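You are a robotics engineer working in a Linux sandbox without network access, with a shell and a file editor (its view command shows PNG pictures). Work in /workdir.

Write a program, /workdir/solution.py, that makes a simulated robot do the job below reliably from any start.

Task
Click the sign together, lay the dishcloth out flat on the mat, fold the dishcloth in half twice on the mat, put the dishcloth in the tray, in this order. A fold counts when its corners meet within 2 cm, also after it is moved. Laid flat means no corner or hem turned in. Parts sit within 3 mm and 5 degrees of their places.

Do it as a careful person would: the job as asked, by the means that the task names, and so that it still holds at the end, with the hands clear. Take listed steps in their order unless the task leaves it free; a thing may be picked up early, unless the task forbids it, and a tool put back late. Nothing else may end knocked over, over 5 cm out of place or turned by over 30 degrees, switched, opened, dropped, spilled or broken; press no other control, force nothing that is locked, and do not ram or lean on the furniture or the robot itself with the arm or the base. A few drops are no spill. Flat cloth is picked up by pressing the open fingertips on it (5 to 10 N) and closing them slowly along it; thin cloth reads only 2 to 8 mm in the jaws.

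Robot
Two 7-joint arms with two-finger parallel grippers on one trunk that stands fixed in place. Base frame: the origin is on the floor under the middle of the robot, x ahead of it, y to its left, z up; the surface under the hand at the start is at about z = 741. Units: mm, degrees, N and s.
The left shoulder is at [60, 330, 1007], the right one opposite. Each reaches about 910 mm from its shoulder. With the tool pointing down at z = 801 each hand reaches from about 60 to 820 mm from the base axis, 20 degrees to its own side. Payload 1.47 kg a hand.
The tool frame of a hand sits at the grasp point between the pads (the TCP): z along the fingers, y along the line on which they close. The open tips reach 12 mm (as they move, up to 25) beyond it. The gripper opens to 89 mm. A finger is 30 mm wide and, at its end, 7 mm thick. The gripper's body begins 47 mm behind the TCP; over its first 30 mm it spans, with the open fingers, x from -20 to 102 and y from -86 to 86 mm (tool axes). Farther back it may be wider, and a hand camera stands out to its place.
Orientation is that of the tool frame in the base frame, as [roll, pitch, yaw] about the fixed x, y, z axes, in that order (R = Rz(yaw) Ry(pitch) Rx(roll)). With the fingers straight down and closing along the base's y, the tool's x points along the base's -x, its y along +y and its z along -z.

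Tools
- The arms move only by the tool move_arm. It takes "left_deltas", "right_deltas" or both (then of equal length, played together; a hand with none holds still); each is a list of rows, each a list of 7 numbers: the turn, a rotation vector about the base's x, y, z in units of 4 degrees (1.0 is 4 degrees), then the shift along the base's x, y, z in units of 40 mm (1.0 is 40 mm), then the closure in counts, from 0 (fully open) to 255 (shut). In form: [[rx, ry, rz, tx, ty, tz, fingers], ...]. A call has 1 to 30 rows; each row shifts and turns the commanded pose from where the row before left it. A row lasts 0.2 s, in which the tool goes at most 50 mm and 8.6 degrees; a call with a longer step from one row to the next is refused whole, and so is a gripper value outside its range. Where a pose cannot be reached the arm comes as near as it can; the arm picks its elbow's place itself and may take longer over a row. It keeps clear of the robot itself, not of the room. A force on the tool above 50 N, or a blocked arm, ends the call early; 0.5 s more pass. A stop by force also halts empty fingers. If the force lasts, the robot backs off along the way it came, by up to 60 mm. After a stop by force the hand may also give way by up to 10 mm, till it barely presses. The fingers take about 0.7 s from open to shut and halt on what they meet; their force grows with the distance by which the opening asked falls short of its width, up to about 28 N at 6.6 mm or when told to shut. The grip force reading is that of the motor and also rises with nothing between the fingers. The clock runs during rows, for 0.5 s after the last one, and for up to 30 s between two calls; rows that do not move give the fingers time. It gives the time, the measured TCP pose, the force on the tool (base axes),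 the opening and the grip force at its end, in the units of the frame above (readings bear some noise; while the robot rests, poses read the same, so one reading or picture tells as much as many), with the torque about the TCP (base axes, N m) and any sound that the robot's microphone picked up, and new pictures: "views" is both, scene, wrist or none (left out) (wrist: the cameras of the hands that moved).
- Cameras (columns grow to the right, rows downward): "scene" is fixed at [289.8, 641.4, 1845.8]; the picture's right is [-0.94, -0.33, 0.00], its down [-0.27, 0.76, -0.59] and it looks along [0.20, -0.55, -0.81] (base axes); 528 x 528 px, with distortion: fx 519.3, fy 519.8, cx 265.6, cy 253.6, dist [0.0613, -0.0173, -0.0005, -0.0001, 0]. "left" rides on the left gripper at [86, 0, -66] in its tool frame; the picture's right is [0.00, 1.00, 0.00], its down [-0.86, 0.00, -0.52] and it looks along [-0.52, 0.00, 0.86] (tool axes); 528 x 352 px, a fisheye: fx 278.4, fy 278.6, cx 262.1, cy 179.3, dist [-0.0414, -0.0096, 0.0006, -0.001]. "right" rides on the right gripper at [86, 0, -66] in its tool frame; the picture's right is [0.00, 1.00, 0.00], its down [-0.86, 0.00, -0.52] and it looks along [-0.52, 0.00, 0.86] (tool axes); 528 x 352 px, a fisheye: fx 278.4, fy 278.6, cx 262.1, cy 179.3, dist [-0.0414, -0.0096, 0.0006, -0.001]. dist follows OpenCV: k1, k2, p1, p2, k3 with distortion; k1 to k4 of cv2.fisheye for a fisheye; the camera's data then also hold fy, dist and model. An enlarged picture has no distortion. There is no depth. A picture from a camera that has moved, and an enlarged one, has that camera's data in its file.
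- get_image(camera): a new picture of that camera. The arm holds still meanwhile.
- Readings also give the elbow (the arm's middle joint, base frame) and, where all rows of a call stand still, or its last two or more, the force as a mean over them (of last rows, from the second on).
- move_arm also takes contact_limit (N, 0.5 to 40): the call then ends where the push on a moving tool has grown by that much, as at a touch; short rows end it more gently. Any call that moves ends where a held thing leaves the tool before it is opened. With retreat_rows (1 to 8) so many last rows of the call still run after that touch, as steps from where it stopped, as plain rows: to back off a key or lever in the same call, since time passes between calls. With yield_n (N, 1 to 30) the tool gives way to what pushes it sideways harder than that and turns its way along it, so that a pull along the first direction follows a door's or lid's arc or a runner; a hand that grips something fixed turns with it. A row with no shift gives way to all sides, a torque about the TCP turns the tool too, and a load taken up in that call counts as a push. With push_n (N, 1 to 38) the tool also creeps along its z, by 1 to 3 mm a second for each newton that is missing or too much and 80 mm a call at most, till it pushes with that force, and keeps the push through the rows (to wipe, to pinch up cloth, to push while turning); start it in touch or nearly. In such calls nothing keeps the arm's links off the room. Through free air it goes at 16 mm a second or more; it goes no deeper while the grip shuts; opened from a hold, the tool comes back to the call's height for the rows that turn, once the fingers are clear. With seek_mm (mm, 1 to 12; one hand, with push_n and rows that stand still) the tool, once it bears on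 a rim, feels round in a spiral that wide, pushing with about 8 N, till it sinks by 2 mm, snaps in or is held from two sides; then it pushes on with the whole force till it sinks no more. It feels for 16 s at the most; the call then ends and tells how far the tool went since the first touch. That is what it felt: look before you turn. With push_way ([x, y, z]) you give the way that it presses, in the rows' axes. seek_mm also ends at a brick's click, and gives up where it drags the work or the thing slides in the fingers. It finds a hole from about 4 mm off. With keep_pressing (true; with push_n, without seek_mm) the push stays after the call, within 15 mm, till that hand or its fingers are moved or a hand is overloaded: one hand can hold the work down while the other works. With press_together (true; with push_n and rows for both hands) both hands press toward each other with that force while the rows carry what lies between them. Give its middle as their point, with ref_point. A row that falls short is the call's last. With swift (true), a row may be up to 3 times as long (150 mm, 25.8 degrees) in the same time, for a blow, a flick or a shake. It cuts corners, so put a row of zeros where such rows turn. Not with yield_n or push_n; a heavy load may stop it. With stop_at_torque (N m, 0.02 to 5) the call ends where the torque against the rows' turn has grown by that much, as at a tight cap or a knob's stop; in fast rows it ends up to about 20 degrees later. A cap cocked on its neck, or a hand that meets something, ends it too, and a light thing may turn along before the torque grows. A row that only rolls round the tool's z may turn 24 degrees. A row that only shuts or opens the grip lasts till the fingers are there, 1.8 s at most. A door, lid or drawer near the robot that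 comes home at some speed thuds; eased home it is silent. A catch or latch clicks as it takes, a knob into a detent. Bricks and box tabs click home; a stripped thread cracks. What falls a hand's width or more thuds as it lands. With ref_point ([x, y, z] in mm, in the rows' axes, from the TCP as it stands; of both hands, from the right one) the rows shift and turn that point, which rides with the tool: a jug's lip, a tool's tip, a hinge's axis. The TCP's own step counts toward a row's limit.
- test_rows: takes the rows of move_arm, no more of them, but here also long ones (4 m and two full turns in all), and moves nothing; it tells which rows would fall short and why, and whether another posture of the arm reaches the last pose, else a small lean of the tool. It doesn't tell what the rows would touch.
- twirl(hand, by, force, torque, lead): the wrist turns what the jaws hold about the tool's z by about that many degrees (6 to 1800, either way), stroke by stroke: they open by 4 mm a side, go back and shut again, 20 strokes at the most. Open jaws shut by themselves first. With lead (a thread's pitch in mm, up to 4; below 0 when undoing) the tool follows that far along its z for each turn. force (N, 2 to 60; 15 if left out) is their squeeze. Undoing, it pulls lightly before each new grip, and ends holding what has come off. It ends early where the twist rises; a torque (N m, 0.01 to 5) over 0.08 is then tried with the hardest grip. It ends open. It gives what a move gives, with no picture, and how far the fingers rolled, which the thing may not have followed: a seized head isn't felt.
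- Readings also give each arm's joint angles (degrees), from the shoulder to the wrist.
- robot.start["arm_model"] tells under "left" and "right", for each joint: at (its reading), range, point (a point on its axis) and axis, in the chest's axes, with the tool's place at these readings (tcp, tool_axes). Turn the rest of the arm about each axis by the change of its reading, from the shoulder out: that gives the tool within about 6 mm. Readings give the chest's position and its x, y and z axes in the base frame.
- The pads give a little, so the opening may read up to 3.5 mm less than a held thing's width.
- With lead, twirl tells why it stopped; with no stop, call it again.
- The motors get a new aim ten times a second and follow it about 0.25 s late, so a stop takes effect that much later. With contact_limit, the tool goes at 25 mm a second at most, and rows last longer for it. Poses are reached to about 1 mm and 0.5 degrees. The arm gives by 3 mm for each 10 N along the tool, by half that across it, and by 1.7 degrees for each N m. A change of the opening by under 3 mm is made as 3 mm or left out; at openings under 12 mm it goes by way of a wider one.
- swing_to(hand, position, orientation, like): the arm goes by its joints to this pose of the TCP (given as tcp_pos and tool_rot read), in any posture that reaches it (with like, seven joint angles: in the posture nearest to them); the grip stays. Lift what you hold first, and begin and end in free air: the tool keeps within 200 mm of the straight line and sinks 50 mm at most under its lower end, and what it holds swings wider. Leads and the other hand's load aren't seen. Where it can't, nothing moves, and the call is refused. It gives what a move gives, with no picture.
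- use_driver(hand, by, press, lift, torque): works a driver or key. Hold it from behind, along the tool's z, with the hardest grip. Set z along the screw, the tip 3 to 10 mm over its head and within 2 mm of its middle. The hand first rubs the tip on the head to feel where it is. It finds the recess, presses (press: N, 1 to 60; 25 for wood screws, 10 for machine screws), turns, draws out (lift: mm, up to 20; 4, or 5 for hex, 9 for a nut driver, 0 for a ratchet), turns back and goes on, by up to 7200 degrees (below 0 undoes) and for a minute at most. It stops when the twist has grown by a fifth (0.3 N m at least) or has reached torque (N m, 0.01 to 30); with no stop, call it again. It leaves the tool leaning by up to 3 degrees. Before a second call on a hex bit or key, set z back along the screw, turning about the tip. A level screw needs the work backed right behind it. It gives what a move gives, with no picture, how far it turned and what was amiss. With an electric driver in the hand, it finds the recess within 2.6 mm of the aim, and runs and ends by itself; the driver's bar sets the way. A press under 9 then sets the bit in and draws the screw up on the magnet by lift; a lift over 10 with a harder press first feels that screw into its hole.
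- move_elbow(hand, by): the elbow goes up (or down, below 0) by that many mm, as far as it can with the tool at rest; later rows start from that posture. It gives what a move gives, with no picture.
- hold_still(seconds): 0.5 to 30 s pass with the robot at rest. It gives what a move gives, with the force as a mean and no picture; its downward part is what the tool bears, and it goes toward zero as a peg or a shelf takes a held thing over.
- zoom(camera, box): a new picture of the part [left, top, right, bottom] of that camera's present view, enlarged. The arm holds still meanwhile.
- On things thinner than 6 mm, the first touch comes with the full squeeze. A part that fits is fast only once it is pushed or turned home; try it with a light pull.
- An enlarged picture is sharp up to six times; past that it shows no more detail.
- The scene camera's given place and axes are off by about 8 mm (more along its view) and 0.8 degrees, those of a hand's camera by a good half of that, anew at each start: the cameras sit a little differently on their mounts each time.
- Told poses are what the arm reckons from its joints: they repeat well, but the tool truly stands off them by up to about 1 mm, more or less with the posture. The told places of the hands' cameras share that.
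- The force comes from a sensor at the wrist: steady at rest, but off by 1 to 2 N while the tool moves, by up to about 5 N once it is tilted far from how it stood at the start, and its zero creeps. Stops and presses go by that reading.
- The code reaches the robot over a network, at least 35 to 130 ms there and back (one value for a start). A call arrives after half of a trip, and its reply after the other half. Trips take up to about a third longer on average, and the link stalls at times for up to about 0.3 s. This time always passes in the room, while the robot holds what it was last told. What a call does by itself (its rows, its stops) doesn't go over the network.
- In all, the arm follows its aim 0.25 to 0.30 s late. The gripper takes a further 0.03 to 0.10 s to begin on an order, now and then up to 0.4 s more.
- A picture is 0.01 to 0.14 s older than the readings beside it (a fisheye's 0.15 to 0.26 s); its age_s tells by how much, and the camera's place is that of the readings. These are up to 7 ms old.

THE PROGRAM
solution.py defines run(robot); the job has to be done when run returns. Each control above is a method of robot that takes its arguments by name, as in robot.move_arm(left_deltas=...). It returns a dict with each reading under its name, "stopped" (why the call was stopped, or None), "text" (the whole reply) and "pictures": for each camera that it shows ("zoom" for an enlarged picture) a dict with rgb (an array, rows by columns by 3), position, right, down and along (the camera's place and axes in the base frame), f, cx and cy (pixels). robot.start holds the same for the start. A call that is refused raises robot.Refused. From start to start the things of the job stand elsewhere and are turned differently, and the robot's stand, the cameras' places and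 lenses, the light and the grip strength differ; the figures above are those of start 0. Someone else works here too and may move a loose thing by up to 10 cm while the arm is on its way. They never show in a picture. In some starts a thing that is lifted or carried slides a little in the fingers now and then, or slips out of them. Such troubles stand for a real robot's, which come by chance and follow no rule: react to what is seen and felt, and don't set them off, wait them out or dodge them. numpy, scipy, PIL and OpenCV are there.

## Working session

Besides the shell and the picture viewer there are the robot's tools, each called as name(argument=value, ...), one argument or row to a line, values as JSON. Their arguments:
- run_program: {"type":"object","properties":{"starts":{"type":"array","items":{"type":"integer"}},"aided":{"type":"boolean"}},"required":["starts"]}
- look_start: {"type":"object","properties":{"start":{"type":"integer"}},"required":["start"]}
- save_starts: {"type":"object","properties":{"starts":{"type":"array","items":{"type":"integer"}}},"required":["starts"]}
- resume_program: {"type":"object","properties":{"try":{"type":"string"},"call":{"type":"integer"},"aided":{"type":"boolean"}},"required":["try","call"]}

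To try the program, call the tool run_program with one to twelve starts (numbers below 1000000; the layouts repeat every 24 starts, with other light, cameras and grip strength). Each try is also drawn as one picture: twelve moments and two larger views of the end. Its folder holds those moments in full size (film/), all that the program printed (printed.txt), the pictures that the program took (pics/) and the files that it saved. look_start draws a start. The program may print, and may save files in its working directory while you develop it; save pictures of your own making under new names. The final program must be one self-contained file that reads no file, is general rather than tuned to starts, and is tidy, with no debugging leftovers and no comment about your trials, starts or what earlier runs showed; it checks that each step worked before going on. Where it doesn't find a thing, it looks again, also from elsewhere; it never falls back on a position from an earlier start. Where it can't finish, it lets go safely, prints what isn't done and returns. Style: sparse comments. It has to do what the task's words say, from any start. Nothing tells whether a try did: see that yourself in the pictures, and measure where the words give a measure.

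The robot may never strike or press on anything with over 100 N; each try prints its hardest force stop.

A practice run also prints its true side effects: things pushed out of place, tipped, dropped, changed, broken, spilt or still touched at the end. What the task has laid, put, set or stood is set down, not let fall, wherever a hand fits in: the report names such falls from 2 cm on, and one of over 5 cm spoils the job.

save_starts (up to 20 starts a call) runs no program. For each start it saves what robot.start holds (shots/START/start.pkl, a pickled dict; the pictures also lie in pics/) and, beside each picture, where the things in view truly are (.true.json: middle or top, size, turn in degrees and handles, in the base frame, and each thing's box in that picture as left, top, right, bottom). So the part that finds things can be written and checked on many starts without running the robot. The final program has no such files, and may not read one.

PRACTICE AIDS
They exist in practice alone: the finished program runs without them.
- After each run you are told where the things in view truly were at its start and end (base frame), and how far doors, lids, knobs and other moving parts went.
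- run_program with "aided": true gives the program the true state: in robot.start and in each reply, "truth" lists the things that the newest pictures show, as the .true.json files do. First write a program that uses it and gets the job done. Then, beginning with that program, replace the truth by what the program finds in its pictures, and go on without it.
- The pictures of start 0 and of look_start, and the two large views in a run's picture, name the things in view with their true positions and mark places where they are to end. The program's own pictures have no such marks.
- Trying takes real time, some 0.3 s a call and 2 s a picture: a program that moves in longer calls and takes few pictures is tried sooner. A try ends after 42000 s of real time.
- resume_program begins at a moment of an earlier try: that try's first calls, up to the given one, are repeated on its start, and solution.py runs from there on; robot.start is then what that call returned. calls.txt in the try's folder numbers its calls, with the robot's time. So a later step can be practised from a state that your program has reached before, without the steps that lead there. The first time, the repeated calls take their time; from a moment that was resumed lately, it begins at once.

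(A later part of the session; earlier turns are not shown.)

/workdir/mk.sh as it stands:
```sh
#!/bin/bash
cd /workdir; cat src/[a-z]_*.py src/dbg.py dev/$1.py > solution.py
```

```bash
cd /workdir; cat src/a_core.py src/b_view.py
```

```text
"""Click the price sign together, then lay out, fold twice and put away the dishcloth."""
import collections
import contextlib
import functools
import itertools
import re

import cv2
import numpy as np
from scipy.optimize import least_squares
from scipy.spatial.transform import Rotation

X, Y, Z = np.eye(3)
TABLE = 740.0
MAT = 741.0


class Failed(Exception):
    """A step did not work."""


class Hopeless(Exception):
    """Trying again will not help."""


# ---------------------------------------------------------------- geometry

def unit(v):
    v = np.asarray(v, float)
    return v / np.linalg.norm(v, axis=-1, keepdims=True)


def norm(v):
    return np.linalg.norm(v, axis=-1)


def sin(deg):
    return np.sin(np.radians(deg))


def cos(deg):
    return np.cos(np.radians(deg))


def wrap(deg, period=360):
    return (deg + period / 2) % period - period / 2


def heading(deg):
    return np.array([cos(deg), sin(deg), 0.0])


def bearing(v):
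    return np.degrees(np.arctan2(v[1], v[0]))


def at(p, z):
    return np.array([p[0], p[1], z], float)


def turn(axis, deg):
    return Rotation.from_rotvec(unit(axis) * np.radians(deg)).as_matrix()


def turn_between(R0, R1):
    return Rotation.from_matrix(R1 @ R0.T).as_rotvec(degrees=True)


def tool(azimuth, tilt=0.0, roll=0.0):
    """Fingers down, camera side toward the azimuth; a positive tilt points them to that side."""
    return turn(Z, azimuth) @ turn(Y, -tilt) @ turn(X, roll) @ np.diag([1.0, -1.0, -1.0])


def tip(width):
    """How far the fingertips reach beyond the TCP at this opening."""
    return 12 + 13 * np.sqrt(max(0.0, 1 - (width / 89) ** 2))


def ramp(n):
    return np.arange(1, n + 1) / n


def polyline(points, step):
    points = np.array(points, float)
    s = np.r_[0, np.cumsum(norm(np.diff(points, axis=0)))]
    marks = ramp(int(np.ceil(s[-1] / step))) * s[-1]
    return np.stack([np.interp(marks, s, column) for column in points.T], 1)


class Box:
    def __init__(self, centre, R, size):
        self.centre, self.R, self.half = np.array(centre, float), R, np.array(size, float) / 2

    def lattice(self):
        return block(*np.outer(self.half, np.linspace(-1, 1, 7))) @ self.R.T + self.centre

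    def distance(self, points):
        d = np.abs((points - self.centre) @ self.R) - self.half
        return norm(np.maximum(d, 0)) + np.minimum(d.max(-1), 0)

    def hides(self, origin, points, margin):
        start, ways = (origin - self.centre) @ self.R, (points - origin) @ self.R + 1e-9
        a, b = (-self.half - margin - start) / ways, (self.half + margin - start) / ways
        enter, leave = np.minimum(a, b).max(-1), np.maximum(a, b).min(-1)
        return (enter < leave) & (enter < 1) & (enter > 0)


def boxed(pieces, p, R):
    return [Box(p + R @ (piece.min(0) + piece.max(0)) / 2, R, np.ptp(piece, axis=0)) for piece in pieces]


def balls_in(low, high, radius):
    """Spheres (x, y, z, r) that line the inside of a box."""
    low, high = np.array(low) + radius, np.array(high) - radius
    axes = [np.linspace(a, b, 1 + int(np.ceil(abs(b - a) / (1.6 * radius) - 1e-6))) for a, b in zip(low, high)]
    return np.array([(*p, radius) for p in itertools.product(*axes)])


@functools.lru_cache(None)
def hand_shape(width):
    w, t = width / 2, tip(width)
    linkage = [(x, w + y, t - z, 10) for x in (-4, 4) for y, z in ((10, 46), (22, 55), (34, 64), (42 - w / 5, 68 + w / 4))]
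    finger = np.vstack([balls_in((-15, w, t - 14), (15, w + 7, t), 3.5),
                        balls_in((-15, w, t - 44), (15, w + 14, t - 13), 7), linkage])
    body = np.vstack([balls_in((-24, -51, -75), (24, 51, -46), 12),
                      balls_in((-36, -52, -175), (36, 52, -70), 26),
                      balls_in((-54, -18, -122), (-30, 18, -80), 12),
                      balls_in((76, -20, -102), (110, 20, -60), 14),
                      [(45, 0, -115, 12), (65, 0, -103, 12), (0, 0, -200, 44), (0, 0, -245, 48)]])
    return np.vstack([finger, finger * [1, -1, 1, 1], body])


# ---------------------------------------------------------------- kinematics

class Chain:
    """Batched kinematics of one arm, from the model that the robot tells."""

    def __init__(self, start, side):
        model = start["arm_model"][side]
        origin, axes = np.array(start["chest position"]), np.array(start["chest axes"])
        self.zero, self.limits = np.array(model["at"]), np.array(model["range"])
        self.points = np.array(model["point"]) @ axes + origin
        self.axes = unit(np.array(model["axis"]) @ axes)
        self.tcp = np.array(model["tcp"]) @ axes + origin
        self.frame = Rotation.from_matrix((np.array(model["tool_axes"]) @ axes).T).as_matrix()
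        self.skew = np.array([np.cross(np.eye(3), a) for a in self.axes])
        self.shoulder = self.points[0]

    def forward(self, q):
        d = np.radians(q - self.zero)[..., None, None]
        turns = np.eye(3) + np.sin(d) * self.skew + (1 - np.cos(d)) * (self.skew @ self.skew)
        R, t = np.tile(np.eye(3), (len(q), 1, 1)), np.zeros((len(q), 3))
        points, axes = np.empty((2, len(q), 7, 3))
        for i in range(7):
            points[:, i], axes[:, i] = R @ self.points[i] + t, R @ self.axes[i]
            R = R @ turns[:, i]
            t = points[:, i] - R @ self.points[i]
        return R @ self.tcp + t, R @ self.frame, points, axes

    def linearise(self, q, p, R):
        p0, R0, points, axes = self.forward(q)
        error = np.c_[p - p0, 200 * Rotation.from_matrix(R @ R0.swapaxes(1, 2)).as_rotvec()]
        return error, np.concatenate([np.cross(axes, p0[:, None] - points), 200 * axes], 2)

    def solve(self, p, R, q, relax=30):
        """Joint angles and a strain figure (above 10: out of reach) for each pose, starting from q."""
        weight = np.array([0, 0, 60, 0, 20, 0, 3.0])
        for i in range(relax + 12):
            error, Jt = self.linearise(q, p, R)
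            error *= np.minimum(1, 120 / (norm(error) + 1e-9))[:, None]
            pull = weight * (i < relax)
            step = np.linalg.solve(Jt @ Jt.swapaxes(1, 2) + np.diag(pull + 40),
                                   Jt @ error[..., None] - (pull * np.radians(q))[..., None])[..., 0]
            q = np.clip(q + np.clip(np.degrees(step), -20, 20), self.limits[:, 0] + 3, self.limits[:, 1] - 3)
        error, Jt = self.linearise(q, p, R)
        margin = np.minimum(q - self.limits[:, 0], self.limits[:, 1] - q)
        agility = np.linalg.svd(Jt, compute_uv=False)[:, -1]
        strain = ((q[:, 2] / 50) ** 2 + (q[:, 4] / 70) ** 2 + (q[:, 6] / 170) ** 2
                  + (np.maximum(0, 25 - margin) ** 2).sum(1) / 80
                  + (np.maximum(0, 50 - q[:, 3]) / 9) ** 2 + (np.maximum(0, 50 - agility) / 18) ** 2)
        return q, strain + np.where(norm(error) > 1, 100 + norm(error), 0)

    def postures(self, p, R):
        """The most relaxed posture, elbow up, for each pose."""
        p, R = np.reshape(p, (-1, 3)), np.reshape(R, (-1, 3, 3))
        out = p - 240 * R[:, :, 2] - self.shoulder
        base = np.degrees(np.arctan2(out[:, 1], out[:, 0])) * self.axes[0, 2].round()
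        seeds = np.array([(0, 10, 0, 105, q5, q6, q7) for q5, q6 in ((0, 60), (0, -40), (50, 40), (-50, 40))
                          for q7 in (-110, 0, 110)], float)
        q = np.tile(seeds, (len(p), 1))
        q[:, 0] = np.repeat(base, len(seeds))
        q, strain = self.solve(np.repeat(p, len(seeds), 0), np.repeat(R, len(seeds), 0), q)
        best = strain.reshape(len(p), -1).argmin(1) + np.arange(len(p)) * len(seeds)
        return q[best], strain[best]

    def links(self, q):
        """Spheres along the upper arm and the cranked forearm."""
        points, axes = self.forward(q)[2:]
        shoulder, elbow, wrist = points[:, 1], points[:, 3], points[:, 4]
        crank = wrist - axes[:, 4] * ((wrist - elbow) * axes[:, 4]).sum(1, keepdims=True) * 0.7
        balls = [np.c_[a + (b - a) * t, np.full(len(q), radius)] for a, b, radius, count
                 in ((shoulder, elbow, 66.0, 4), (elbow, crank, 58.0, 2), (crank, wrist, 52.0, 4)) for t in ramp(count)]
        return np.stack(balls, 1)


# ---------------------------------------------------------------- motion

class Rig:
    """The robot with its latest readings and what is known to stand around it."""

    def __init__(self, robot):
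        self.robot, self.reading, self.settled, self.rows_played = robot, robot.start, False, 0
        self.fixtures, self.parts = {"unseen": [Box((950, 0, TABLE + 130), np.eye(3), (460, 1400, 260))]}, []
        self.mat, self.low, self.high, self.doubted, self.dropped = None, None, None, [], False
        self.left, self.right = self.hands = Hand(self, "left"), Hand(self, "right")

    def call(self, control, **arguments):
        try:
            reply = getattr(self.robot, control)(**arguments)
        except self.robot.Refused as why:
            raise Failed(f"{control} was refused: {why}") from None
        if "left_tcp_pos" in reply:
            self.reading, self.settled = reply, control == "hold_still"
        return reply

    def all(self, kind):
        return [part for part in self.parts if type(part) is kind]

    def settle(self):
        """Pictures lag behind the readings, so they only count once the arms have come to rest."""
        if not self.settled:
            self.call("hold_still", seconds=0.8)

    def play(self, tracks, **options):
        """Runs (position, orientation, opening) rows for each hand; None keeps a value. Returns why it stopped."""
        for first in range(0, len(next(iter(tracks.values()))), 30):
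            before = {hand: (hand.aim_p, hand.aim_R) for hand in tracks}
            rows = {hand.side + "_deltas": [hand.row(*pose) for pose in track[first:first + 30]]
                    for hand, track in tracks.items()}
            try:
                stopped = self.call("move_arm", views="none", **rows, **options)["stopped"]
            except Failed:
                for hand, aim in before.items():
                    hand.aim_p, hand.aim_R = aim
                raise
            self.rows_played = first + next((int(n) for n in re.findall(r"in row (\d+)", stopped or "")), 30)
            for hand in tracks:
                if stopped or "push_n" in options:
                    hand.aim_p = hand.p
                if stopped and norm(turn_between(hand.R, hand.aim_R)) > 1.5:
                    hand.aim_R = hand.R
            if stopped:
                return stopped
        return None

    def clearance(self, balls, ignore=(), floor=True):
        """Least gap between each set of spheres and the room."""
        gap = balls[..., 2] - TABLE if floor else np.full(balls.shape[:-1], 999.0)
        loose = [part.boxes() for part in self.parts if part not in ignore and not part.holder]
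        for box in itertools.chain(*self.fixtures.values(), *loose):
            gap = np.minimum(gap, box.distance(balls[..., :3]))
        return (gap - balls[..., 3]).min(-1)


class Hand:
    def __init__(self, rig, side):
        self.rig, self.side = rig, side
        self.sign = 1 if side == "left" else -1
        self.chain = Chain(rig.robot.start, side)
        self.aim_p, self.aim_R = self.p, self.R
        self.opening = 0.0 if self.read("finger_force") > 10 else float(self.width)
        self.held, self.squeezed = None, 0.0
        self.eye = Eye(self)

    def read(self, name):
        return np.array(self.rig.reading[f"{self.side}_{name}"], float)

    p = property(lambda self: self.read("tcp_pos"))
    R = property(lambda self: Rotation.from_euler("xyz", self.read("tool_rot"), degrees=True).as_matrix())
    q = property(lambda self: self.read("joint angles"))
    width = property(lambda self: self.read("gripper_width"))
    force = property(lambda self: self.read("ft_force"))
    torque = property(lambda self: self.read("wrist_torque"))
    other = property(lambda self: self.rig.right if self.sign > 0 else self.rig.left)

    def outward(self, p):
        return bearing(p - self.chain.shoulder)

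    def row(self, p, R, opening):
        p = self.aim_p if p is None else np.array(p, float)
        R = self.aim_R if R is None else R
        self.opening = self.opening if opening is None else float(opening)
        row = [*turn_between(self.aim_R, R) / 4, *(p - self.aim_p) / 40, np.clip(255 * (1 - self.opening / 89), 0, 255)]
        self.aim_p, self.aim_R = p, R
        return [float(v) for v in row]

    def play(self, track, **options):
        return self.rig.play({self: track}, **options)

    def line(self, p=None, R=None, opening=None, step=25.0, rows=None):
        p = self.aim_p if p is None else np.array(p, float)
        spin = np.zeros(3) if R is None else turn_between(self.aim_R, R)
        rows = rows or int(max(1, np.ceil(norm(p - self.aim_p) / step), np.ceil(norm(spin) / 6)))
        return [(self.aim_p + (p - self.aim_p) * t,
                 Rotation.from_rotvec(spin * t, degrees=True).as_matrix() @ self.aim_R, opening) for t in ramp(rows)]

    def move(self, p=None, R=None, opening=None, step=25.0, rest=0):
        """A straight move through free air, which has to arrive."""
        p, R = self.aim_p if p is None else p, self.aim_R if R is None else R
        for _ in range(2):
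            stopped = self.play(self.line(p, R, opening, step) + [(None, None, None)] * rest)
            if stopped:
                break
            if norm(self.p - p) < 3 and norm(turn_between(self.R, R)) < 2:
                return
            self.aim_p, self.aim_R = self.p, self.R
        raise Failed(f"the {self.side} hand did not arrive: {stopped or 'out of reach'}")

    def grip(self, opening):
        if opening != self.opening:
            self.play([(None, None, opening)] + [(None, None, None)] * (2 if opening == 0 else 0))

    def shape(self, p, R, opening):
        balls = np.vstack([hand_shape(round(float(opening))), *([self.held.balls()] if self.held else [])])
        centres = np.einsum("nij,kj->nki", np.reshape(R, (-1, 3, 3)), balls[:, :3]) + np.reshape(p, (-1, 1, 3))
        return np.concatenate([centres, np.broadcast_to(balls[:, 3:], (*centres.shape[:2], 1))], 2)

    def body(self, q, opening):
        p, R = self.chain.forward(q)[:2]
        return np.concatenate([self.shape(p, R, opening), self.chain.links(q)], 1)

    def room(self, q, opening, ignore=(), alone=False):
        """Least gap to the room and, unless that is going to make way, to the other arm in each posture."""
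        mine = self.body(q, opening)
        if alone:
            return self.rig.clearance(mine, ignore)
        theirs = self.other.body(self.other.q[None], self.other.width)[0]
        large, theirs = mine[:, mine[0, :, 3] > 10], theirs[theirs[:, 3] > 10]
        apart = norm(large[:, :, None, :3] - theirs[:, :3]) - large[:, :, None, 3] - theirs[:, 3]
        return np.minimum(self.rig.clearance(mine, ignore), apart.min((1, 2)) - 30)

    def route(self, goal):
        """Postures from here to the goal that keep clear, raising the arm where needed."""
        start, best = self.q, None
        ends = self.room(np.array([start, goal]), self.width).min()
        for lift, fold in ((0, 0), (12, 0), (20, 15), (32, 20), (45, 35)):
            up = np.array([0, -lift, 0, fold, 0, 0, 0.0])
            via = [start, goal] if lift == 0 else [start, *np.clip([start + up, goal + up], *(self.chain.limits + [6, -6]).T), goal]
            gap = self.room(polyline(via, 4), self.width).min()
            if best is None or gap > best[0]:
                best = gap, via
            if gap > min(30, ends - 2):
                break
        if best[0] < min(6, ends - 2):
            raise Failed(f"no clear way for the {self.side} arm")
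        return best[1]

    def swing(self, q):
        """Goes to a posture along the joints' straight line, in parts that the robot takes as given."""
        start = self.q
        p = self.chain.forward(start + (q - start) * np.linspace(0, 1, 13)[:, None])[0]
        bulge = norm(p - np.linspace(p[0], p[-1], 13)).max()
        if bulge > 120 or p[:, 2].min() < min(p[0, 2], p[-1, 2]) - 30:
            self.swing((start + q) / 2)
            return self.swing(q)
        p, R = (v[0] for v in self.chain.forward(q[None])[:2])
        try:
            stopped = self.rig.call("swing_to", hand=self.side, position=p.tolist(), like=q.tolist(),
                                    orientation=Rotation.from_matrix(R).as_euler("xyz", degrees=True).tolist())["stopped"]
        except Failed:
            if np.abs(q - start).max() < 25:
                raise
            self.swing((start + q) / 2)
            return self.swing(q)
        self.aim_p, self.aim_R = (self.p, self.R) if stopped else (p, R)
        if stopped:
            raise Failed(f"the {self.side} arm was stopped: {stopped}")

    def go(self, p, R, q=None):
        if q is None:
            (q,), (strain,) = self.chain.postures(p, R)
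            if strain > 100:
                raise Failed(f"the {self.side} arm cannot reach {np.round(p)}")
        if np.abs(q - self.q).max() < 12 and self.room(polyline([self.q, q + 1e-3], 3), self.width).min() > 10:
            return self.move(p, R)
        for posture in self.route(q)[1:]:
            self.swing(posture)

    def home_in(self, p, R):
        """Corrects for the play in the joints."""
        self.move(p, R, step=10, rest=2)
        if norm(self.p - p) > 0.4:
            self.move(self.aim_p + p - self.p, rest=2)

    def park(self):
        p = np.array([330, self.sign * 600, 1010.0])
        if norm(self.p - p) > 20:
            self.go(p, tool(self.outward(p)))
# ---------------------------------------------------------------- cameras

class View:
    """A hand camera's picture; the mount is a turn and a shift that correct the told camera, in tool axes."""

    def __init__(self, picture, p, R, width, mount=np.zeros(6)):
        self.picture, self.p, self.R, self.width = picture, p, R, float(width)
        self.rgb = picture["rgb"].astype(np.float32)
        self.size = np.array(self.rgb.shape[1::-1])
        self.focal = np.array([picture["f"], picture.get("fy", picture["f"])])
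        self.middle = np.array([picture["cx"], picture["cy"]])
        self.fisheye = picture["dist"] if picture.get("model") == "fisheye" else None
        self.mounted(mount)

    def mounted(self, mount):
        self.mount = mount
        twist = Rotation.from_rotvec(self.R @ mount[3:], degrees=True).as_matrix()
        self.origin = self.picture["position"] + self.R @ mount[:3]
        self.axes = np.array([self.picture[k] for k in ("right", "down", "along")]) @ twist.T
        return self

    def project(self, points):
        q = (points - self.origin) @ self.axes.T
        if self.fisheye is None:
            return q[..., :2] / np.maximum(q[..., 2:], 1) * self.focal + self.middle
        r = norm(q[..., :2])[..., None] + 1e-9
        angle = np.minimum(np.arctan2(r, q[..., 2:]), 1.4)
        return q[..., :2] / r * angle * np.polyval([*self.fisheye[::-1], 1], angle ** 2) * self.focal + self.middle

    def rays(self, pixels):
        q = (np.asarray(pixels, float) - self.middle) / self.focal
        if self.fisheye is None:
            return unit(np.concatenate([q, np.ones_like(q[..., :1])], -1)) @ self.axes
        angle = r = norm(q)[..., None] + 1e-9
        for _ in range(6):
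            angle = r / np.polyval([*self.fisheye[::-1], 1], angle ** 2)
        return np.concatenate([q / r * np.sin(angle), np.cos(angle)], -1) @ self.axes

    def onto(self, pixels, z):
        rays = self.rays(pixels)
        return self.origin + rays * (z - self.origin[2]) / np.minimum(rays[..., 2:], -1e-3)


class Eye:
    def __init__(self, hand):
        self.hand, self.mount, self.calibrated = hand, np.zeros(6), False
        start = hand.rig.robot.start
        first = start["pictures"].get(hand.side) or hand.rig.call("get_image", camera=hand.side)["pictures"][hand.side]
        self.lens = View(first, hand.p, hand.R, hand.width)
        self.place = hand.R.T @ (first["position"] - hand.p)
        self.axis = hand.R.T @ first["along"]

    def view(self, picture):
        return View(picture, self.hand.p, self.hand.R, self.hand.width, self.mount)

    def wide(self):
        self.hand.rig.settle()
        return self.view(self.hand.rig.call("get_image", camera=self.hand.side)["pictures"][self.hand.side])

    def zoom(self, point, size):
        """An enlarged picture about this many millimetres across."""
        hand, lens = self.hand, self.lens.mounted(self.mount)
        hand.rig.settle()
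        point = lens.p + lens.R @ hand.R.T @ (point - hand.p)
        half = np.clip(np.arctan(size / 2 / norm(point - lens.origin)) * lens.focal[0], 30, lens.size[1] / 2 - 1)
        middle = np.clip(lens.project(point), half, lens.size - half)
        box = [int(v) for v in (*(middle - half), *(middle + half))]
        return self.view(hand.rig.call("zoom", camera=hand.side, box=box)["pictures"]["zoom"])

    def pose(self, point, R, distance, pitch=0.0):
        """Where the TCP has to be to see the point at this distance, so many degrees above the picture's middle."""
        return point - R @ (turn(Y, pitch) @ self.axis * distance + self.place)

    def vantages(self, point, azimuths, tilts, distances, pitch=12.0, alone=False):
        """Reachable, clear poses (p, R, q, strain) from which the point is seen."""
        hand = self.hand
        poses = [(self.pose(point, tool(azimuth, tilt), distance, pitch), tool(azimuth, tilt))
                 for azimuth in azimuths for tilt in tilts for distance in distances]
        q, strain = hand.chain.postures(*map(np.array, zip(*poses)))
        clear = hand.room(q, 89, alone=alone) > 12
        return [(*pose, q[i], strain[i]) for i, pose in enumerate(poses) if clear[i] and strain[i] < 9]
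```

```bash
cd /workdir; cat src/h_cloth.py; cat src/f_plan.py
```

```text
# ---------------------------------------------------------------- seeing the cloth

OPEN, HALF, QUARTER = (400, 282), (282, 200), (200, 141)
CORNERS = np.array([(-1, -1), (1, -1), (1, 1), (-1, 1)])


class Cloth:
    """The cloth's outline as a rectangle of the given size; x runs along it, to the left or away from the robot."""

    def __init__(self, chart, size):
        fabric, ground = chart.layer("cloth", MAT + 1), sum(chart.layer(shade, MAT + 1) for shade in ("mat", "table", "tray"))
        ground = np.minimum(ground, 1)
        mask = largest(grown(grown(grown(fabric > 0.5, 3), -8), 5))
        self.size, self.area = np.array(size, float), mask.sum() * CELL ** 2
        self.match, self.p, self.yaw = chart.slab(np.float32(mask) - ground, size, range(-44, 136, 4))
        fall = np.dstack(np.gradient(cv2.GaussianBlur(np.float32(mask), (0, 0), 1.5)))
        rim = mask & ~grown(mask, -CELL) & grown(ground > 0.5, 8)
        self.rim = (chart.grid[rim] - unit(fall[rim] + 1e-9) * CELL / 2 - self.p[:2]) @ self.R[:2, :2]
        self.corners = np.array([self.point(self.corner(signs)) for signs in CORNERS])

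    R = property(lambda self: turn(Z, self.yaw))

    @property
    def warp(self):
        """How far the worst corner lies from that of a true rectangle."""
        ideal, seen = (CORNERS * self.size / 2) @ (1, 1j), (self.corners - self.corners.mean(0)) @ (1, 1j, 0)
        return np.abs(seen - ideal * np.exp(1j * np.angle(np.vdot(ideal, seen)))).max()

    def is_neat(self, match=0.88):
        return self.match > match and 0.9 < self.area / self.size.prod() < 1.15

    def point(self, local):
        return at(self.p + self.R[:, :2] @ local, MAT)

    def edge(self, axis, sign, place, reach=40):
        """Where the outline crosses this axis on this side, at a place along the other axis."""
        across, along = self.rim[:, axis], self.rim[:, 1 - axis]
        near = ((np.abs(across - sign * self.size[axis] / 2) < 25) & (np.abs(along - place) < reach)
                & (np.abs(along) < self.size[1 - axis] / 2 - 14))
        if near.sum() < 8:
            return sign * self.size[axis] / 2
        return least_squares(lambda v: v[0] + v[1] * (along[near] - place) - across[near],
                             (np.median(across[near]), 0), loss="soft_l1").x[0]

    def span(self, place, side):
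        """How far the outline reaches to this side, at a place along it."""
        near = (np.abs(self.rim[:, 0] - place) < 15) & (self.rim[:, 1] * side > 40)
        return np.median(self.rim[near, 1]) if near.any() else side * self.size[1] / 2

    def corner(self, signs):
        return np.array([self.edge(axis, signs[axis], signs[1 - axis] * self.size[1 - axis] / 2, 90) for axis in (0, 1)])


def look_down(hand, place):
    """A list with a wide picture of this place from above; it is empty if the hand cannot get there."""
    spots = hand.eye.vantages(place, (0, hand.outward(place)), (31, 40, 50), (400,), 12)
    hand.grip(89)
    for spot in sorted(spots, key=lambda spot: spot[3] + 10 * spot[1][2, 2] + 4 * abs(spot[1][1, 0]))[:2]:
        with contextlib.suppress(Failed):
            hand.go(*spot[:3])
            return [hand.eye.wide()]
    return []


def bare_chart(rig, views, leftmost=np.inf):
    if not views:
        raise Failed("no camera can be brought over the cloth")
    chart = Chart(views, rig.low - 12, np.minimum(rig.high, (np.inf, leftmost)))
    mask_known(rig, chart)
    return chart


def see_cloth(rig, centre, size):
    """Measures the cloth in a picture by each hand."""
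    views = []
    for hand in rig.hands:
        hand.other.park()
        views += look_down(hand, centre + Y * hand.sign * size[0] / 5)
    return Cloth(bare_chart(rig, views), size)


# ---------------------------------------------------------------- laying the cloth out

Stance = collections.namedtuple("Stance", "cost hand track posture bodies")


def stances(hand, tracks, opening, drawbacks=0, marks=7):
    """Those tracks of poses that the arm can follow, the easiest first."""
    marks = np.linspace(0, len(tracks[0]) - 1, marks).astype(int)
    p, R = (np.array([[track[i][k] for track in tracks] for i in marks]) for k in (0, 1))
    first, worst = hand.chain.postures(p[0] + Z * 60, R[0])
    q, bodies = first, []
    for pose in zip(p, R):
        q, strain = hand.chain.solve(*pose, q, relax=6)
        worst = np.maximum(worst, strain)
        bodies.append(hand.body(q, opening))
    bodies = np.stack(bodies, 1)
    gap = hand.rig.clearance(bodies, floor=False).min(1)
    cost = worst + np.maximum(0, 25 - gap) / 3 + drawbacks
    return [Stance(cost[i], hand, tracks[i], first[i], bodies[i]) for i in cost.argsort() if worst[i] < 15 and gap[i] > 4]


def easiest(choices):
    if not choices:
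        raise Failed("the hand cannot reach the cloth")
    return choices[0]


def best_pair(lefts, rights, apart=45):
    """The easiest two stances in which the arms keep apart."""
    for pair in sorted(itertools.product(lefts, rights), key=lambda pair: pair[0].cost + pair[1].cost)[:1500]:
        a, b = (stance.bodies[:, stance.bodies[0, :, 3] > 10] for stance in pair)
        if (norm(a[:, :, None, :3] - b[:, None, :, :3]) - a[:, :, None, 3] - b[:, None, :, 3]).min() > apart:
            return pair
    raise Failed("the hands cannot reach the cloth")


def together(hands, tracks, **options):
    """Plays the tracks to their ends; cloth that merely brushes past open fingers is no reason to stop."""
    rig = hands[0].rig
    while tracks[0]:
        stopped = rig.play(dict(zip(hands, tracks)), **options)
        if stopped and ("left the tool" not in stopped or all(track[0][2] is None and hand.opening == 0
                                                              for hand, track in zip(hands, tracks))):
            raise Failed(stopped)
        tracks = [track[rig.rows_played:] for track in tracks]


def approach(chosen, opening):
    """Brings the hands to just above the beginnings of their tracks."""
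    hands = [stance.hand for stance in chosen]
    order = sorted(chosen, key=lambda stance: stance.hand.sign * stance.track[0][0][1])
    order[0].hand.other.park()
    for stance in order:
        stance.hand.grip(opening)
        stance.hand.go(stance.track[0][0] + Z * 60, stance.track[0][1], stance.posture)
    together(hands, [[(stance.track[0][0] + Z * z, None, None) for z in (40, 22, 10, 5, 5)] for stance in chosen])
    return hands


def rise(hands):
    together(hands, [[(hand.aim_p + Z * z, None, None) for z in (8, 20, 40, 65, 90)] for hand in hands])


def pressings(hand, way, places):
    """Stances for pressing on one of these places of the cloth (along, across, drawback) as it goes its way."""
    tracks, drawbacks = [], []
    for (along, across, drawback), spin, tilt in itertools.product(places, range(0, 360, 45), (0, 22)):
        tips = [at(pose, MAT) + turn(Z, pose[2]) @ (along, across, 0) for pose in way]
        tools = [tool(pose[2] + spin, tilt) for pose in way]
        if min(p[0] for p in tips) > hand.rig.low[0] + 36:
            tracks.append([(p - R[:, 2] * tip(45) + Z * 15 * sin(tilt), R) for p, R in zip(tips, tools)])
            drawbacks.append(drawback + tilt / 3)
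    return stances(hand, tracks, 45, np.array(drawbacks)) if tracks else []


def slide(chosen):
    """Draws the cloth along under the fingertips."""
    hands = approach(chosen, 45)
    press = dict(push_n=6, push_way=[0, 0, -1])
    together(hands, [[(None, None, None)] * 5 for _ in hands], **press)
    together(hands, [[(at(p, stance.hand.aim_p[2]), R, None) for p, R in stance.track] for stance in chosen], **press)
    rise(hands)


def uncover(rig):
    """Draws the cloth back from the parts, as far as it can hang over the table's edge without sliding off."""
    cloth = see_cloth(rig, rig.mat[0] + Y * 350, OPEN)
    report(rig, cloth, 'cover')
    far = (cloth.corners[1] + cloth.corners[2]) / 2
    pull = min(85, far[0] - rig.low[0] - 250)
    if pull > 20 and abs(cloth.yaw) < 40:
        way = np.linspace(at(cloth.p, cloth.yaw), at(cloth.p - X * pull, cloth.yaw), 8)
        choices = []
        for hand in rig.hands:
            sides = hand.sign * np.array([105, 75, 45])
            alongs = (rig.low[0] + 42 + pull - cloth.p[0] + sides * sin(cloth.yaw)) / cos(cloth.yaw)
            choices.append(pressings(hand, way, list(zip(alongs, sides, (0, 2, 5)))))
        slide(best_pair(*choices))


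def way_round(cloth, centre, yaw):
    """Poses (x, y, yaw) that swing the cloth round its far corner, which first draws back from what stands behind."""
    corner = np.array([200, -141, 0])
    start, end = cloth.p + cloth.R @ corner, centre + turn(Z, yaw) @ corner
    way = []
    for t in np.linspace(0, 1, 2 + int((7 * abs(yaw - cloth.yaw) + norm(end - start)) / 18)):
        shares = (min(1, 2.5 * t), t * t, 0) if start[0] > end[0] else (min(1, 2.5 * t), t, 0)
        now = cloth.yaw + (yaw - cloth.yaw) * t
        way.append(at(start + (end - start) * shares - turn(Z, now) @ corner, now))
    return way


def swing_round(rig, cloth, centre, yaw):
    way = way_round(cloth, centre, yaw)
    pair = best_pair(pressings(rig.left, way, [(160, -105, 0), (125, -105, 3), (160, -60, 3)]),
                     pressings(rig.right, way, [(along, -105, along / 15 + 11) for along in range(-155, 30, 20)]))
    dbg('slide', [(float(s.cost.round(1)), fmt((s.track[0][0] - cloth.p) @ cloth.R)) for s in pair])
    slide(pair)


def square_up(rig, cloth, centre, yaw):
    """Draws the two corners of one long edge to their places, which pulls the rest straight."""
    R = turn(Z, yaw)
    misses = CORNERS * OPEN / 2 - ((cloth.corners - centre) @ R)[:, :2]
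    pair = max(((1, 0), (2, 3)), key=lambda pair: sum(norm(misses[i]) + misses[i, 1] * CORNERS[i, 1] for i in pair))
    choices = []
    for hand, i in zip(rig.hands, pair):
        begin = cloth.corners[i] - R[:, :2] @ (CORNERS[i] * 36)
        end = begin + R[:, :2] @ (misses[i] + CORNERS[i] * (2, 0))
        choices.append(pressings(hand, np.linspace(at(begin, yaw), at(end, yaw), 8), [(0, 0, 0)]))
    dbg('square', pair, fmt(misses))
    slide(best_pair(*choices))


def lay_out(rig, place):
    centre, yaw = rig.mat
    hem = centre + np.linspace((-141, -200, 10), (141, -200, 10), 9)
    goal = centre + Y * np.clip(35 - rig.fixtures["tray"][0].distance(hem).min(), 0, 14)
    for _ in range(6):
        cloth = see_cloth(rig, place, OPEN)
        report(rig, cloth, 'open')
        on_mat = (np.abs((cloth.corners - centre) @ turn(Z, yaw))[:, :2] < (160, 226)).all()
        if on_mat and cloth.warp < 7:
            return cloth
        if norm(cloth.p - goal) > 45 or abs(cloth.yaw - yaw - 90) > 12:
            swing_round(rig, cloth, goal, yaw + 90)
        else:
            square_up(rig, cloth, goal, yaw + 90)
        place = centre
    raise Hopeless("the cloth could not be laid out on the mat")


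# ---------------------------------------------------------------- choosing grips

HOVER = 50.0


def compose(pose, local):
    return pose[0] + pose[1] @ local[0], pose[1] @ local[1]


def opening_for(width):
    return float(np.clip(width + 15, 28, 89))


def effort(hand, grips, poses, part=None):
    """How hard each grip is in each pose, infinite if impossible: as the part is taken, or as the given part is held."""
    cost, free = np.full((len(grips), len(poses)), np.inf), []
    for (i, grip), (j, pose) in itertools.product(enumerate(grips), enumerate(poses)):
        p, R = compose(pose, grip.hold if part else grip.take)
        if norm(p - 240 * R[:, 2] - hand.chain.shoulder) > 760 or R[2, 2] > -0.1:
            continue
        balls = hand.shape(p + np.outer((0, 0.4, 1), Z * HOVER), np.tile(R, (3, 1, 1)), opening_for(grip.width))
        above = balls[0, :, 2] - balls[0, :, 3] - TABLE
        gap = hand.rig.clearance(balls, [part], floor=False).min()
        if gap > 2 and above.min() > -1 and above[balls[0, :, 3] > 8].min() > 5:
            free.append((i, j, p, R, max(0, 6 - gap) / 2))
    if free:
        i, j, p, R, tight = map(np.array, zip(*free))
        q, strain = hand.chain.postures(p, R)
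        strain = np.maximum(strain, hand.chain.solve(p + Z * HOVER, R, q, relax=0)[1])
        clear = hand.rig.clearance(hand.chain.links(q), [part]) > 10
        cost[i, j] = np.where((strain < 25) & clear, strain + tight, np.inf)
    return cost


def best_few(hand, grips, cost, count):
    order = np.argsort(cost)[:min(count, np.isfinite(cost).sum())]
    return hand, [grips[i] for i in order], np.array(cost)[order]


def cheapest(ways, poses, part):
    """For each pose, the (cost, hand, grip) that brings the part there best."""
    best = [(np.inf, None, None)] * len(poses)
    for hand, grips, cost in ways:
        total = effort(hand, grips, poses, part) + cost[:, None]
        for j in range(len(poses) if grips else 0):
            if total[:, j].min() < best[j][0]:
                best[j] = total[:, j].min(), hand, grips[total[:, j].argmin()]
    return best


def plan(rig, part, seat, spot):
    """Hand, grip, pose and whether that is the seat; if not, it is a pose on the spot from which the seat is in reach."""
    seats = [(seat[0], seat[1] @ turn(Z, spin)) for spin in part.spins]
    grips = part.grips()
    costs = [(hand, effort(hand, grips, [part.pose])[:, 0] + [grip.drawback for grip in grips]) for hand in rig.hands]
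    firm = [best_few(hand, grips, np.where([grip.firm for grip in grips], cost, np.inf), 20) for hand, cost in costs]
    plans = [(*way, pose, True) for way, pose in zip(cheapest(firm, seats, part), seats)]
    rests = part.rests(spot)
    if min(way[0] for way in plans) > 9 and rests:
        finals = [grip for grip in type(part)(*rests[0]).grips() if grip.firm and grip.drawback < 2]
        onward = [best_few(hand, finals, effort(hand, finals, seats, part).min(1) + [grip.drawback for grip in finals], 4)
                  for hand in rig.hands]
        first = cheapest([best_few(hand, grips, cost, 8) for hand, cost in costs], rests, part)
        for (cost, hand, grip), then, pose in zip(first, cheapest(onward, rests, part), rests):
            plans.append((0.6 * (cost + then[0]) + 5, hand, grip, pose, False))
    best = min(plans, key=lambda way: way[0])
    if best[0] > 60:
        raise Failed(f"no hand can take the {part.name}")
    return best[1:]
```

```bash
cd /workdir; cat > dev/cfgs.txt <<'E'
72 inn=-3,inf=3,tray=1
73 inn=-6,inf=3,tray=1
74 inn=-3,inf=8,tray=1
75 inn=-6,inf=8,ln=25,tray=1
76 inn=-3,inf=3,ln=25,tray=1
77 inn=-9,inf=3,tray=1
78 inn=-6,inf=0,tray=1
79 inn=-3,inf=0,ln=25,lf=25,tray=1
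80 inn=-6,inf=3,o2=58,tray=1
81 inn=-6,inf=3,tray=1
82 inn=-9,inf=3,ln=25,tray=1
83 inn=-3,inf=3,tray=1
E
./mk.sh e67; cat src/e_chart.py | head -300
```

```text
# ---------------------------------------------------------------- finding things

# Ranges of log R/G, log B/G and log G, each less the table's own.
SHADES = {
    "table": ((-0.09, 0.06), (-0.10, 0.20), (-1.2, 0.5)),
    "mat": ((0.04, 0.135), (-0.32, -0.19), (-0.3, 0.55)),
    "tray": ((-0.12, 0.055), (-0.45, -0.17), (0.2, 2)),
    "paper": ((0.11, 0.25), (-0.30, -0.12), (0.05, 2)),
    "black": ((0.08, 0.26), (-0.25, -0.09), (-1.5, -0.1)),
    "steel": ((0.09, 0.24), (-0.225, -0.08), (0.0, 2)),
    "red": ((0.62, 3), (-0.45, 0.05), (-1.5, 0.3)),
    "yellow": ((0.1, 0.55), (-3, -0.58), (-1, 2)),
    "brown": ((0.27, 0.62), (-0.95, -0.37), (-0.9, 0.6)),
    "cloth": ((0.145, 3), (-0.37, -0.19), (-1.3, 2)),
}
CELL = 2.0
KIT = ((Foot, 1), (Card, 1), (Clip, 1), (Frame, 1), (Post, 2))
OUTLOOKS = {"left": ((430, 400), (640, 420), (640, 140)), "right": ((640, -60), (640, -350), (440, -130))}


def shades(view):
    """The picture's colours less those of the table, which is the bluest large thing in it."""
    r, g, b = np.log(cv2.GaussianBlur(view.rgb, (0, 0), 0.9) + 4).transpose(2, 0, 1)
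    colours = np.stack([r - g, b - g, g], -1)
    lit = colours[g > np.percentile(g, 90) - 1.3]
    blueness = lit[:, 1] - lit[:, 0]
    mode = np.percentile(blueness, 96)
    for _ in range(3):
        mode = np.median(blueness[np.abs(blueness - mode) < 0.08])
    return colours - np.median(lit[np.abs(blueness - mode) < 0.08], 0)


def grown(mask, mm):
    """The mask grown by so many millimetres, or shrunk if below zero."""
    if mm < 0:
        return ~grown(~mask, -mm)
    return cv2.distanceTransform(np.uint8(~mask), cv2.DIST_L2, 5) <= mm / CELL


def largest(mask):
    _, labels, stats, _ = cv2.connectedComponentsWithStats(np.uint8(mask))
    return labels == 1 + stats[1:, 4].argmax() if len(stats) > 1 else mask


def footprint(pieces, half):
    mask = np.zeros((2 * half + 1, 2 * half + 1), np.uint8)
    for piece in pieces:
        cv2.fillConvexPoly(mask, cv2.convexHull(np.int32((piece[:, 1::-1] / CELL + half) * 16)), 1, shift=4)
    return mask > 0


def share(layer, mask):
    """The mean of a layer under a mask, for each place of the mask."""
    return cv2.filter2D(layer, -1, np.float32(mask) / mask.sum(), borderType=cv2.BORDER_CONSTANT)


class Chart:
    """The table seen from above, put together from wide pictures."""

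    def __init__(self, views, low=(130, -720), high=(1030, 800)):
        self.views = views
        self.grid = np.stack(np.meshgrid(*(np.arange(a, a + (b - a) // (4 * CELL) * 4 * CELL - 1, CELL) for a, b in zip(low[:2], high[:2])), indexing="ij"), -1)
        self.colours = [shades(view) for view in views]
        self.free = [~own_hand(view, 5 if view.mount.any() else 16) & (colours[..., 2] > -1.7)
                     for view, colours in zip(views, self.colours)]

    def cover(self, pieces, margin=5):
        """Leaves out whatever these pieces account for."""
        self.free = [free & ~stencil(view, pieces, margin) for view, free in zip(self.views, self.free)]

    def layer(self, shade, z):
        """For each cell at this height, how far the pictures show this shade there; steep views count most."""
        coarse = cv2.resize(self.grid, None, fx=0.25, fy=0.25)
        points = np.dstack([coarse, np.full(coarse.shape[:2], z)])
        low, high = np.transpose(SHADES[shade])
        shown, seen = 0, 0.02
        for view, colours, free in zip(self.views, self.colours, self.free):
            pixels, weight = (cv2.resize(np.float32(values), self.grid.shape[1::-1])
                              for values in (view.project(points), unit(view.origin - points)[..., 2] ** 6))
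            match = ((colours > low) & (colours < high)).all(-1) & free
            both = cv2.remap(np.float32(np.dstack([match, free])), pixels, None, cv2.INTER_LINEAR)
            shown, seen = shown + both[..., 0] * weight, seen + both[..., 1] * weight
        return shown / seen

    def best(self, score, yaws):
        """The best value, place and yaw of a map that is made for each yaw."""
        found = []
        for yaw in yaws:
            values = score(turn(Z, yaw))
            cell = np.unravel_index(values.argmax(), values.shape)
            found.append((values[cell], at(self.grid[cell], TABLE), yaw))
        return max(found, key=lambda way: way[0])

    def slab(self, evidence, size, yaws):
        piece = block((-size[0] / 2, size[0] / 2), (-size[1] / 2, size[1] / 2), (0,))

        def score(R):
            return share(evidence, footprint([piece @ R.T], int(norm(piece[0]) / CELL) + 2))

        return self.best(score, self.best(score, yaws)[2] + np.arange(-2, 2.1, 0.5))

    def find(self, kind, allowed):
        found = [(self.spot(kind, R, allowed), handicap) for R, handicap in kind.lies]
        return max(found, key=lambda way: way[0][0] - way[1])[0]

    def spot(self, kind, R, allowed):
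        """Score and pose of the likeliest part of this kind that lies in orientation R, at any yaw."""
        model = kind(Z * 0, R)
        pieces = placed(model.solid, -model.centre, R)
        floor, top = np.vstack(pieces)[:, 2].min(), np.vstack(pieces)[:, 2].max()
        cuts = [(self.layer(kind.shade, round(TABLE + kind.raised + (top - floor) * level)),
                 [piece * kind.core for piece in pieces if piece[:, 2].min() <= floor + (top - floor) * level <= piece[:, 2].max()])
                for level in kind.levels]
        clutter = 0.5 * self.layer("cloth", 741) + self.layer("brown", 750) if kind is Post else 0

        def score(spin):
            masks = [footprint(placed(cut, 0, spin), 44) for _, cut in cuts]
            around = grown(masks[0], 20) & ~grown(masks[0], 10)
            inside = np.mean([share(layer, mask) for (layer, _), mask in zip(cuts, masks)], 0)
            return (inside - share(0.7 * cuts[0][0] + clutter, around)) * allowed

        value, p, yaw = self.best(score, range(0, 360 if kind is Frame else 180, 10))
        return value, (p + Z * (kind.raised - floor) - turn(Z, yaw) @ model.centre, turn(Z, yaw) @ R)


def look_over(rig, shift=0):
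    """Wide pictures of the whole table, each with the camera that took it."""
    views = {}
    for hand in rig.hands:
        hand.other.park()
        hand.grip(89)
        for place in OUTLOOKS[hand.side]:
            place = at(place, TABLE) + shift * Y - abs(shift) * X
            R = tool(0 if place[0] > 560 else hand.outward(place), 31)
            hand.go(hand.eye.pose(place, R, 390), R)
            views[hand.eye.wide()] = hand.eye
    return views


def find_furniture(rig, chart):
    """Places the table's edges, the mat, the leaflet and the carton."""
    table, paper = chart.layer("table", 741), chart.layer("paper", 741)
    rig.low, rig.high = np.percentile(chart.grid[grown(grown(table > 0.5, -8), 8)], (0.05, 99.95), axis=0)
    sure, p, yaw = chart.slab(chart.layer("mat", 741) - table, (330, 460), range(-16, 17, 4))
    rig.mat = at(p, MAT), yaw

    def foot_line(R):
        bands = ([block((0, 24), (-210, 210), (0,))], [block((-20, 0), (-210, 210), (0,))],
                 [block((0, 24), (212 * s, 240 * s), (0,)) for s in (1, -1)])
        return sum(share(layer, footprint(placed(band, 0, R), 130)) for layer, band in zip((paper, table, table / 2), bands))

    upright, p, yaw = chart.best(foot_line, range(-40, 41, 2))
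    if sure < 0.5 or upright < 1.5:
        raise Failed("the mat and the leaflet are not in sight")
    R = turn(Z, yaw)
    rig.fixtures = {"leaflet": [Box(p + R @ (96 + 46 * s, 0, 133), R @ turn(Y, -19 * s), (12, 424, 284)) for s in (1, -1)]}
    brown = largest(grown(grown(chart.layer("brown", 810) > 0.5, -25), 25))
    if brown.any():
        middle, size, yaw = cv2.minAreaRect(np.float32(chart.grid[brown]))
        rig.fixtures["carton"] = [Box(at(middle, TABLE + 58), turn(Z, yaw), (*np.maximum(np.add(size, 30), 200), 116))]


def find_tray(rig, chart):
    evidence = chart.layer("tray", 803) - chart.layer("table", 803) - chart.layer("mat", 803)
    sure, p, yaw = chart.slab(evidence, (406, 274), range(-90, 90, 4))
    if sure < 0.35:
        raise Failed("the tray is not in sight")
    rig.fixtures["tray"] = [Box(p + Z * 32, turn(Z, yaw), (412, 280, 64))]


def mask_known(rig, chart, sought=None):
    """Covers all that is known in the pictures and returns the cells in which a part could be."""
    lettering = Box(rig.mat[0] - heading(rig.mat[1]) * 141, turn(Z, rig.mat[1]), (16, 120, 1))
    for view, free in zip(chart.views, chart.free):
        ground = view.onto(np.indices(view.size).T, TABLE)[..., :2]
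        free &= ((ground > rig.low + 10) & (ground < rig.high - 10)).all(-1)
    for box in itertools.chain([lettering], *(boxes for name, boxes in rig.fixtures.items()
                                              if name != "block" or type(sought) is not Card)):
        chart.cover([box.lattice()], 4)
    for part in rig.parts:
        if not part.stands_on(sought):
            chart.cover(part.pieces(), 2)
    allowed = ((chart.grid > rig.low + 25) & (chart.grid < rig.high - 25)).all(-1)
    return allowed & (rig.fixtures["leaflet"][0].distance(np.dstack([chart.grid, np.full(allowed.shape, TABLE)])) > 4)


def find_parts(rig, views):
    """Adds the parts that are not accounted for, leaving out places where a closer look has shown nothing."""
    chart = Chart(views, rig.low, rig.high)
    free = mask_known(rig, chart) * np.clip(1.25 - norm(chart.grid - rig.mat[0][:2]) / 1500, 0, 1)
    for kind, count in KIT:
        allowed = free.copy()
        for part in rig.doubted:
            allowed *= (norm(chart.grid - part.centre[:2]) > 30) | (type(part) is not kind)
        for _ in range(count - len(rig.all(kind))):
            sure, pose = chart.find(kind, allowed)
            if sure > 0.33:
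                rig.parts.append(kind(*pose))
                chart.cover(rig.parts[-1].pieces(), 6)


def settle_on(rig, part, views, reach):
    """Fits a part that rests on the table; returns the share of its outline that the pictures confirm."""
    lean, rise = 3 if part.name == "card" else 0, 0.3 if views[0].mount.any() else 5
    return measure(rig, part, views, (reach, reach, rise), (lean, 0, reach),
                   [r for r in (12, 8, 5, 3, 2, 1, 0.6) if r <= 1.5 * reach], turn(Z, bearing(part.R[:, 0])))


def recognise(rig, part, eye):
    """Searches for the part around its last place and measures it."""
    kind, before = type(part), part.pose
    chart = Chart([eye.wide()], part.centre - 170, part.centre + 170)
    nearness = np.clip(1.1 - norm(chart.grid - part.centre[:2]) / 400, 0, 1)
    sure, (p, R) = chart.find(kind, mask_known(rig, chart, part) * nearness)
    if sure < 0.25:
        return False
    sighting = kind(p, R @ turn(Z, 180) if kind is Foot and R[:, 0] @ part.R[:, 0] < 0 else R)
    view, fits = eye.zoom(sighting.centre, 170), []
    for guess in sighting.guesses():
        part.place(*guess)
        fits.append((settle_on(rig, part, [view], 6), part.pose))
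    support, pose = max(fits, key=lambda way: way[0])
    part.confirmed = support > (0.8 if kind is Post and sighting.upright else 0.63)
    part.place(*(pose if part.confirmed else before))
    if part.confirmed and kind is Card:
        rig.fixtures["block"] = [Box(at(part.p, TABLE + 10), turn(Z, bearing(part.R[:, 0])), (76, 28, 20))]
    return part.confirmed


def inspect(rig, part):
    """Looks at a part from close by, from several places if need be; tells whether it is there."""
    hands = sorted((hand for hand in rig.hands if not hand.held), key=lambda hand: norm(part.p - hand.chain.shoulder))
    tried = []
    for hand in hands:
        spots = hand.eye.vantages(part.centre, hand.outward(part.p) + np.arange(-70, 71, 35), (20, 35, 50), (250,), alone=True)

        def drawback(spot):
            ray = unit(part.centre - spot[0] - spot[1] @ hand.eye.place)
            return (spot[3] + 8 * (1 + ray[2]) + 12 * abs(abs(ray @ part.R[:, 1]) - part.facing)
                    + sum(max(0, 40 - norm(turn_between(R, spot[1]))) for R in tried) / 4)

        for _ in range(min(len(spots), 3 - len(tried))):
            spot = min(spots, key=drawback)
            tried.append(spot[1])
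            hand.other.park()
            hand.grip(89)
            hand.go(*spot[:3])
            if recognise(rig, part, hand.eye):
                return True
    return False


def take_stock(rig, views, kinds):
    """Finds parts in the wide pictures and keeps those of these kinds only if a closer look bears them out."""
    for _ in range(4):
        find_parts(rig, views)
        wrong = [part for kind in kinds for part in rig.all(kind) if not (part.host or part.confirmed or inspect(rig, part))]
        rig.doubted += wrong
        rig.parts = [part for part in rig.parts if part not in wrong]
        if not wrong:
            return


def survey(rig):
    """Charts the table and calibrates both cameras on the sign's foot."""
    views = {}
    for shift in (0, 60, -60):
        views.update(look_over(rig, shift))
        try:
            chart = Chart(list(views))
            find_furniture(rig, chart)
            find_tray(rig, chart)
            take_stock(rig, list(views), [Foot])
            for foot, hand in itertools.product(rig.all(Foot), rig.hands):
                if not hand.eye.calibrated:
                    calibrate(hand, foot)
        except Failed as why:
            print(f"Looking again: {why}.")
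        if all(hand.eye.calibrated for hand in rig.hands):
            break
        rig.parts, rig.doubted = [], []
    else:
        raise Failed("the things on the table were not found")
    chart = Chart([view.mounted(eye.mount) for view, eye in views.items()])
    find_furniture(rig, chart)
    find_tray(rig, chart)
    rig.parts = rig.all(Foot)
    take_stock(rig, chart.views, [kind for kind, _ in KIT])
```

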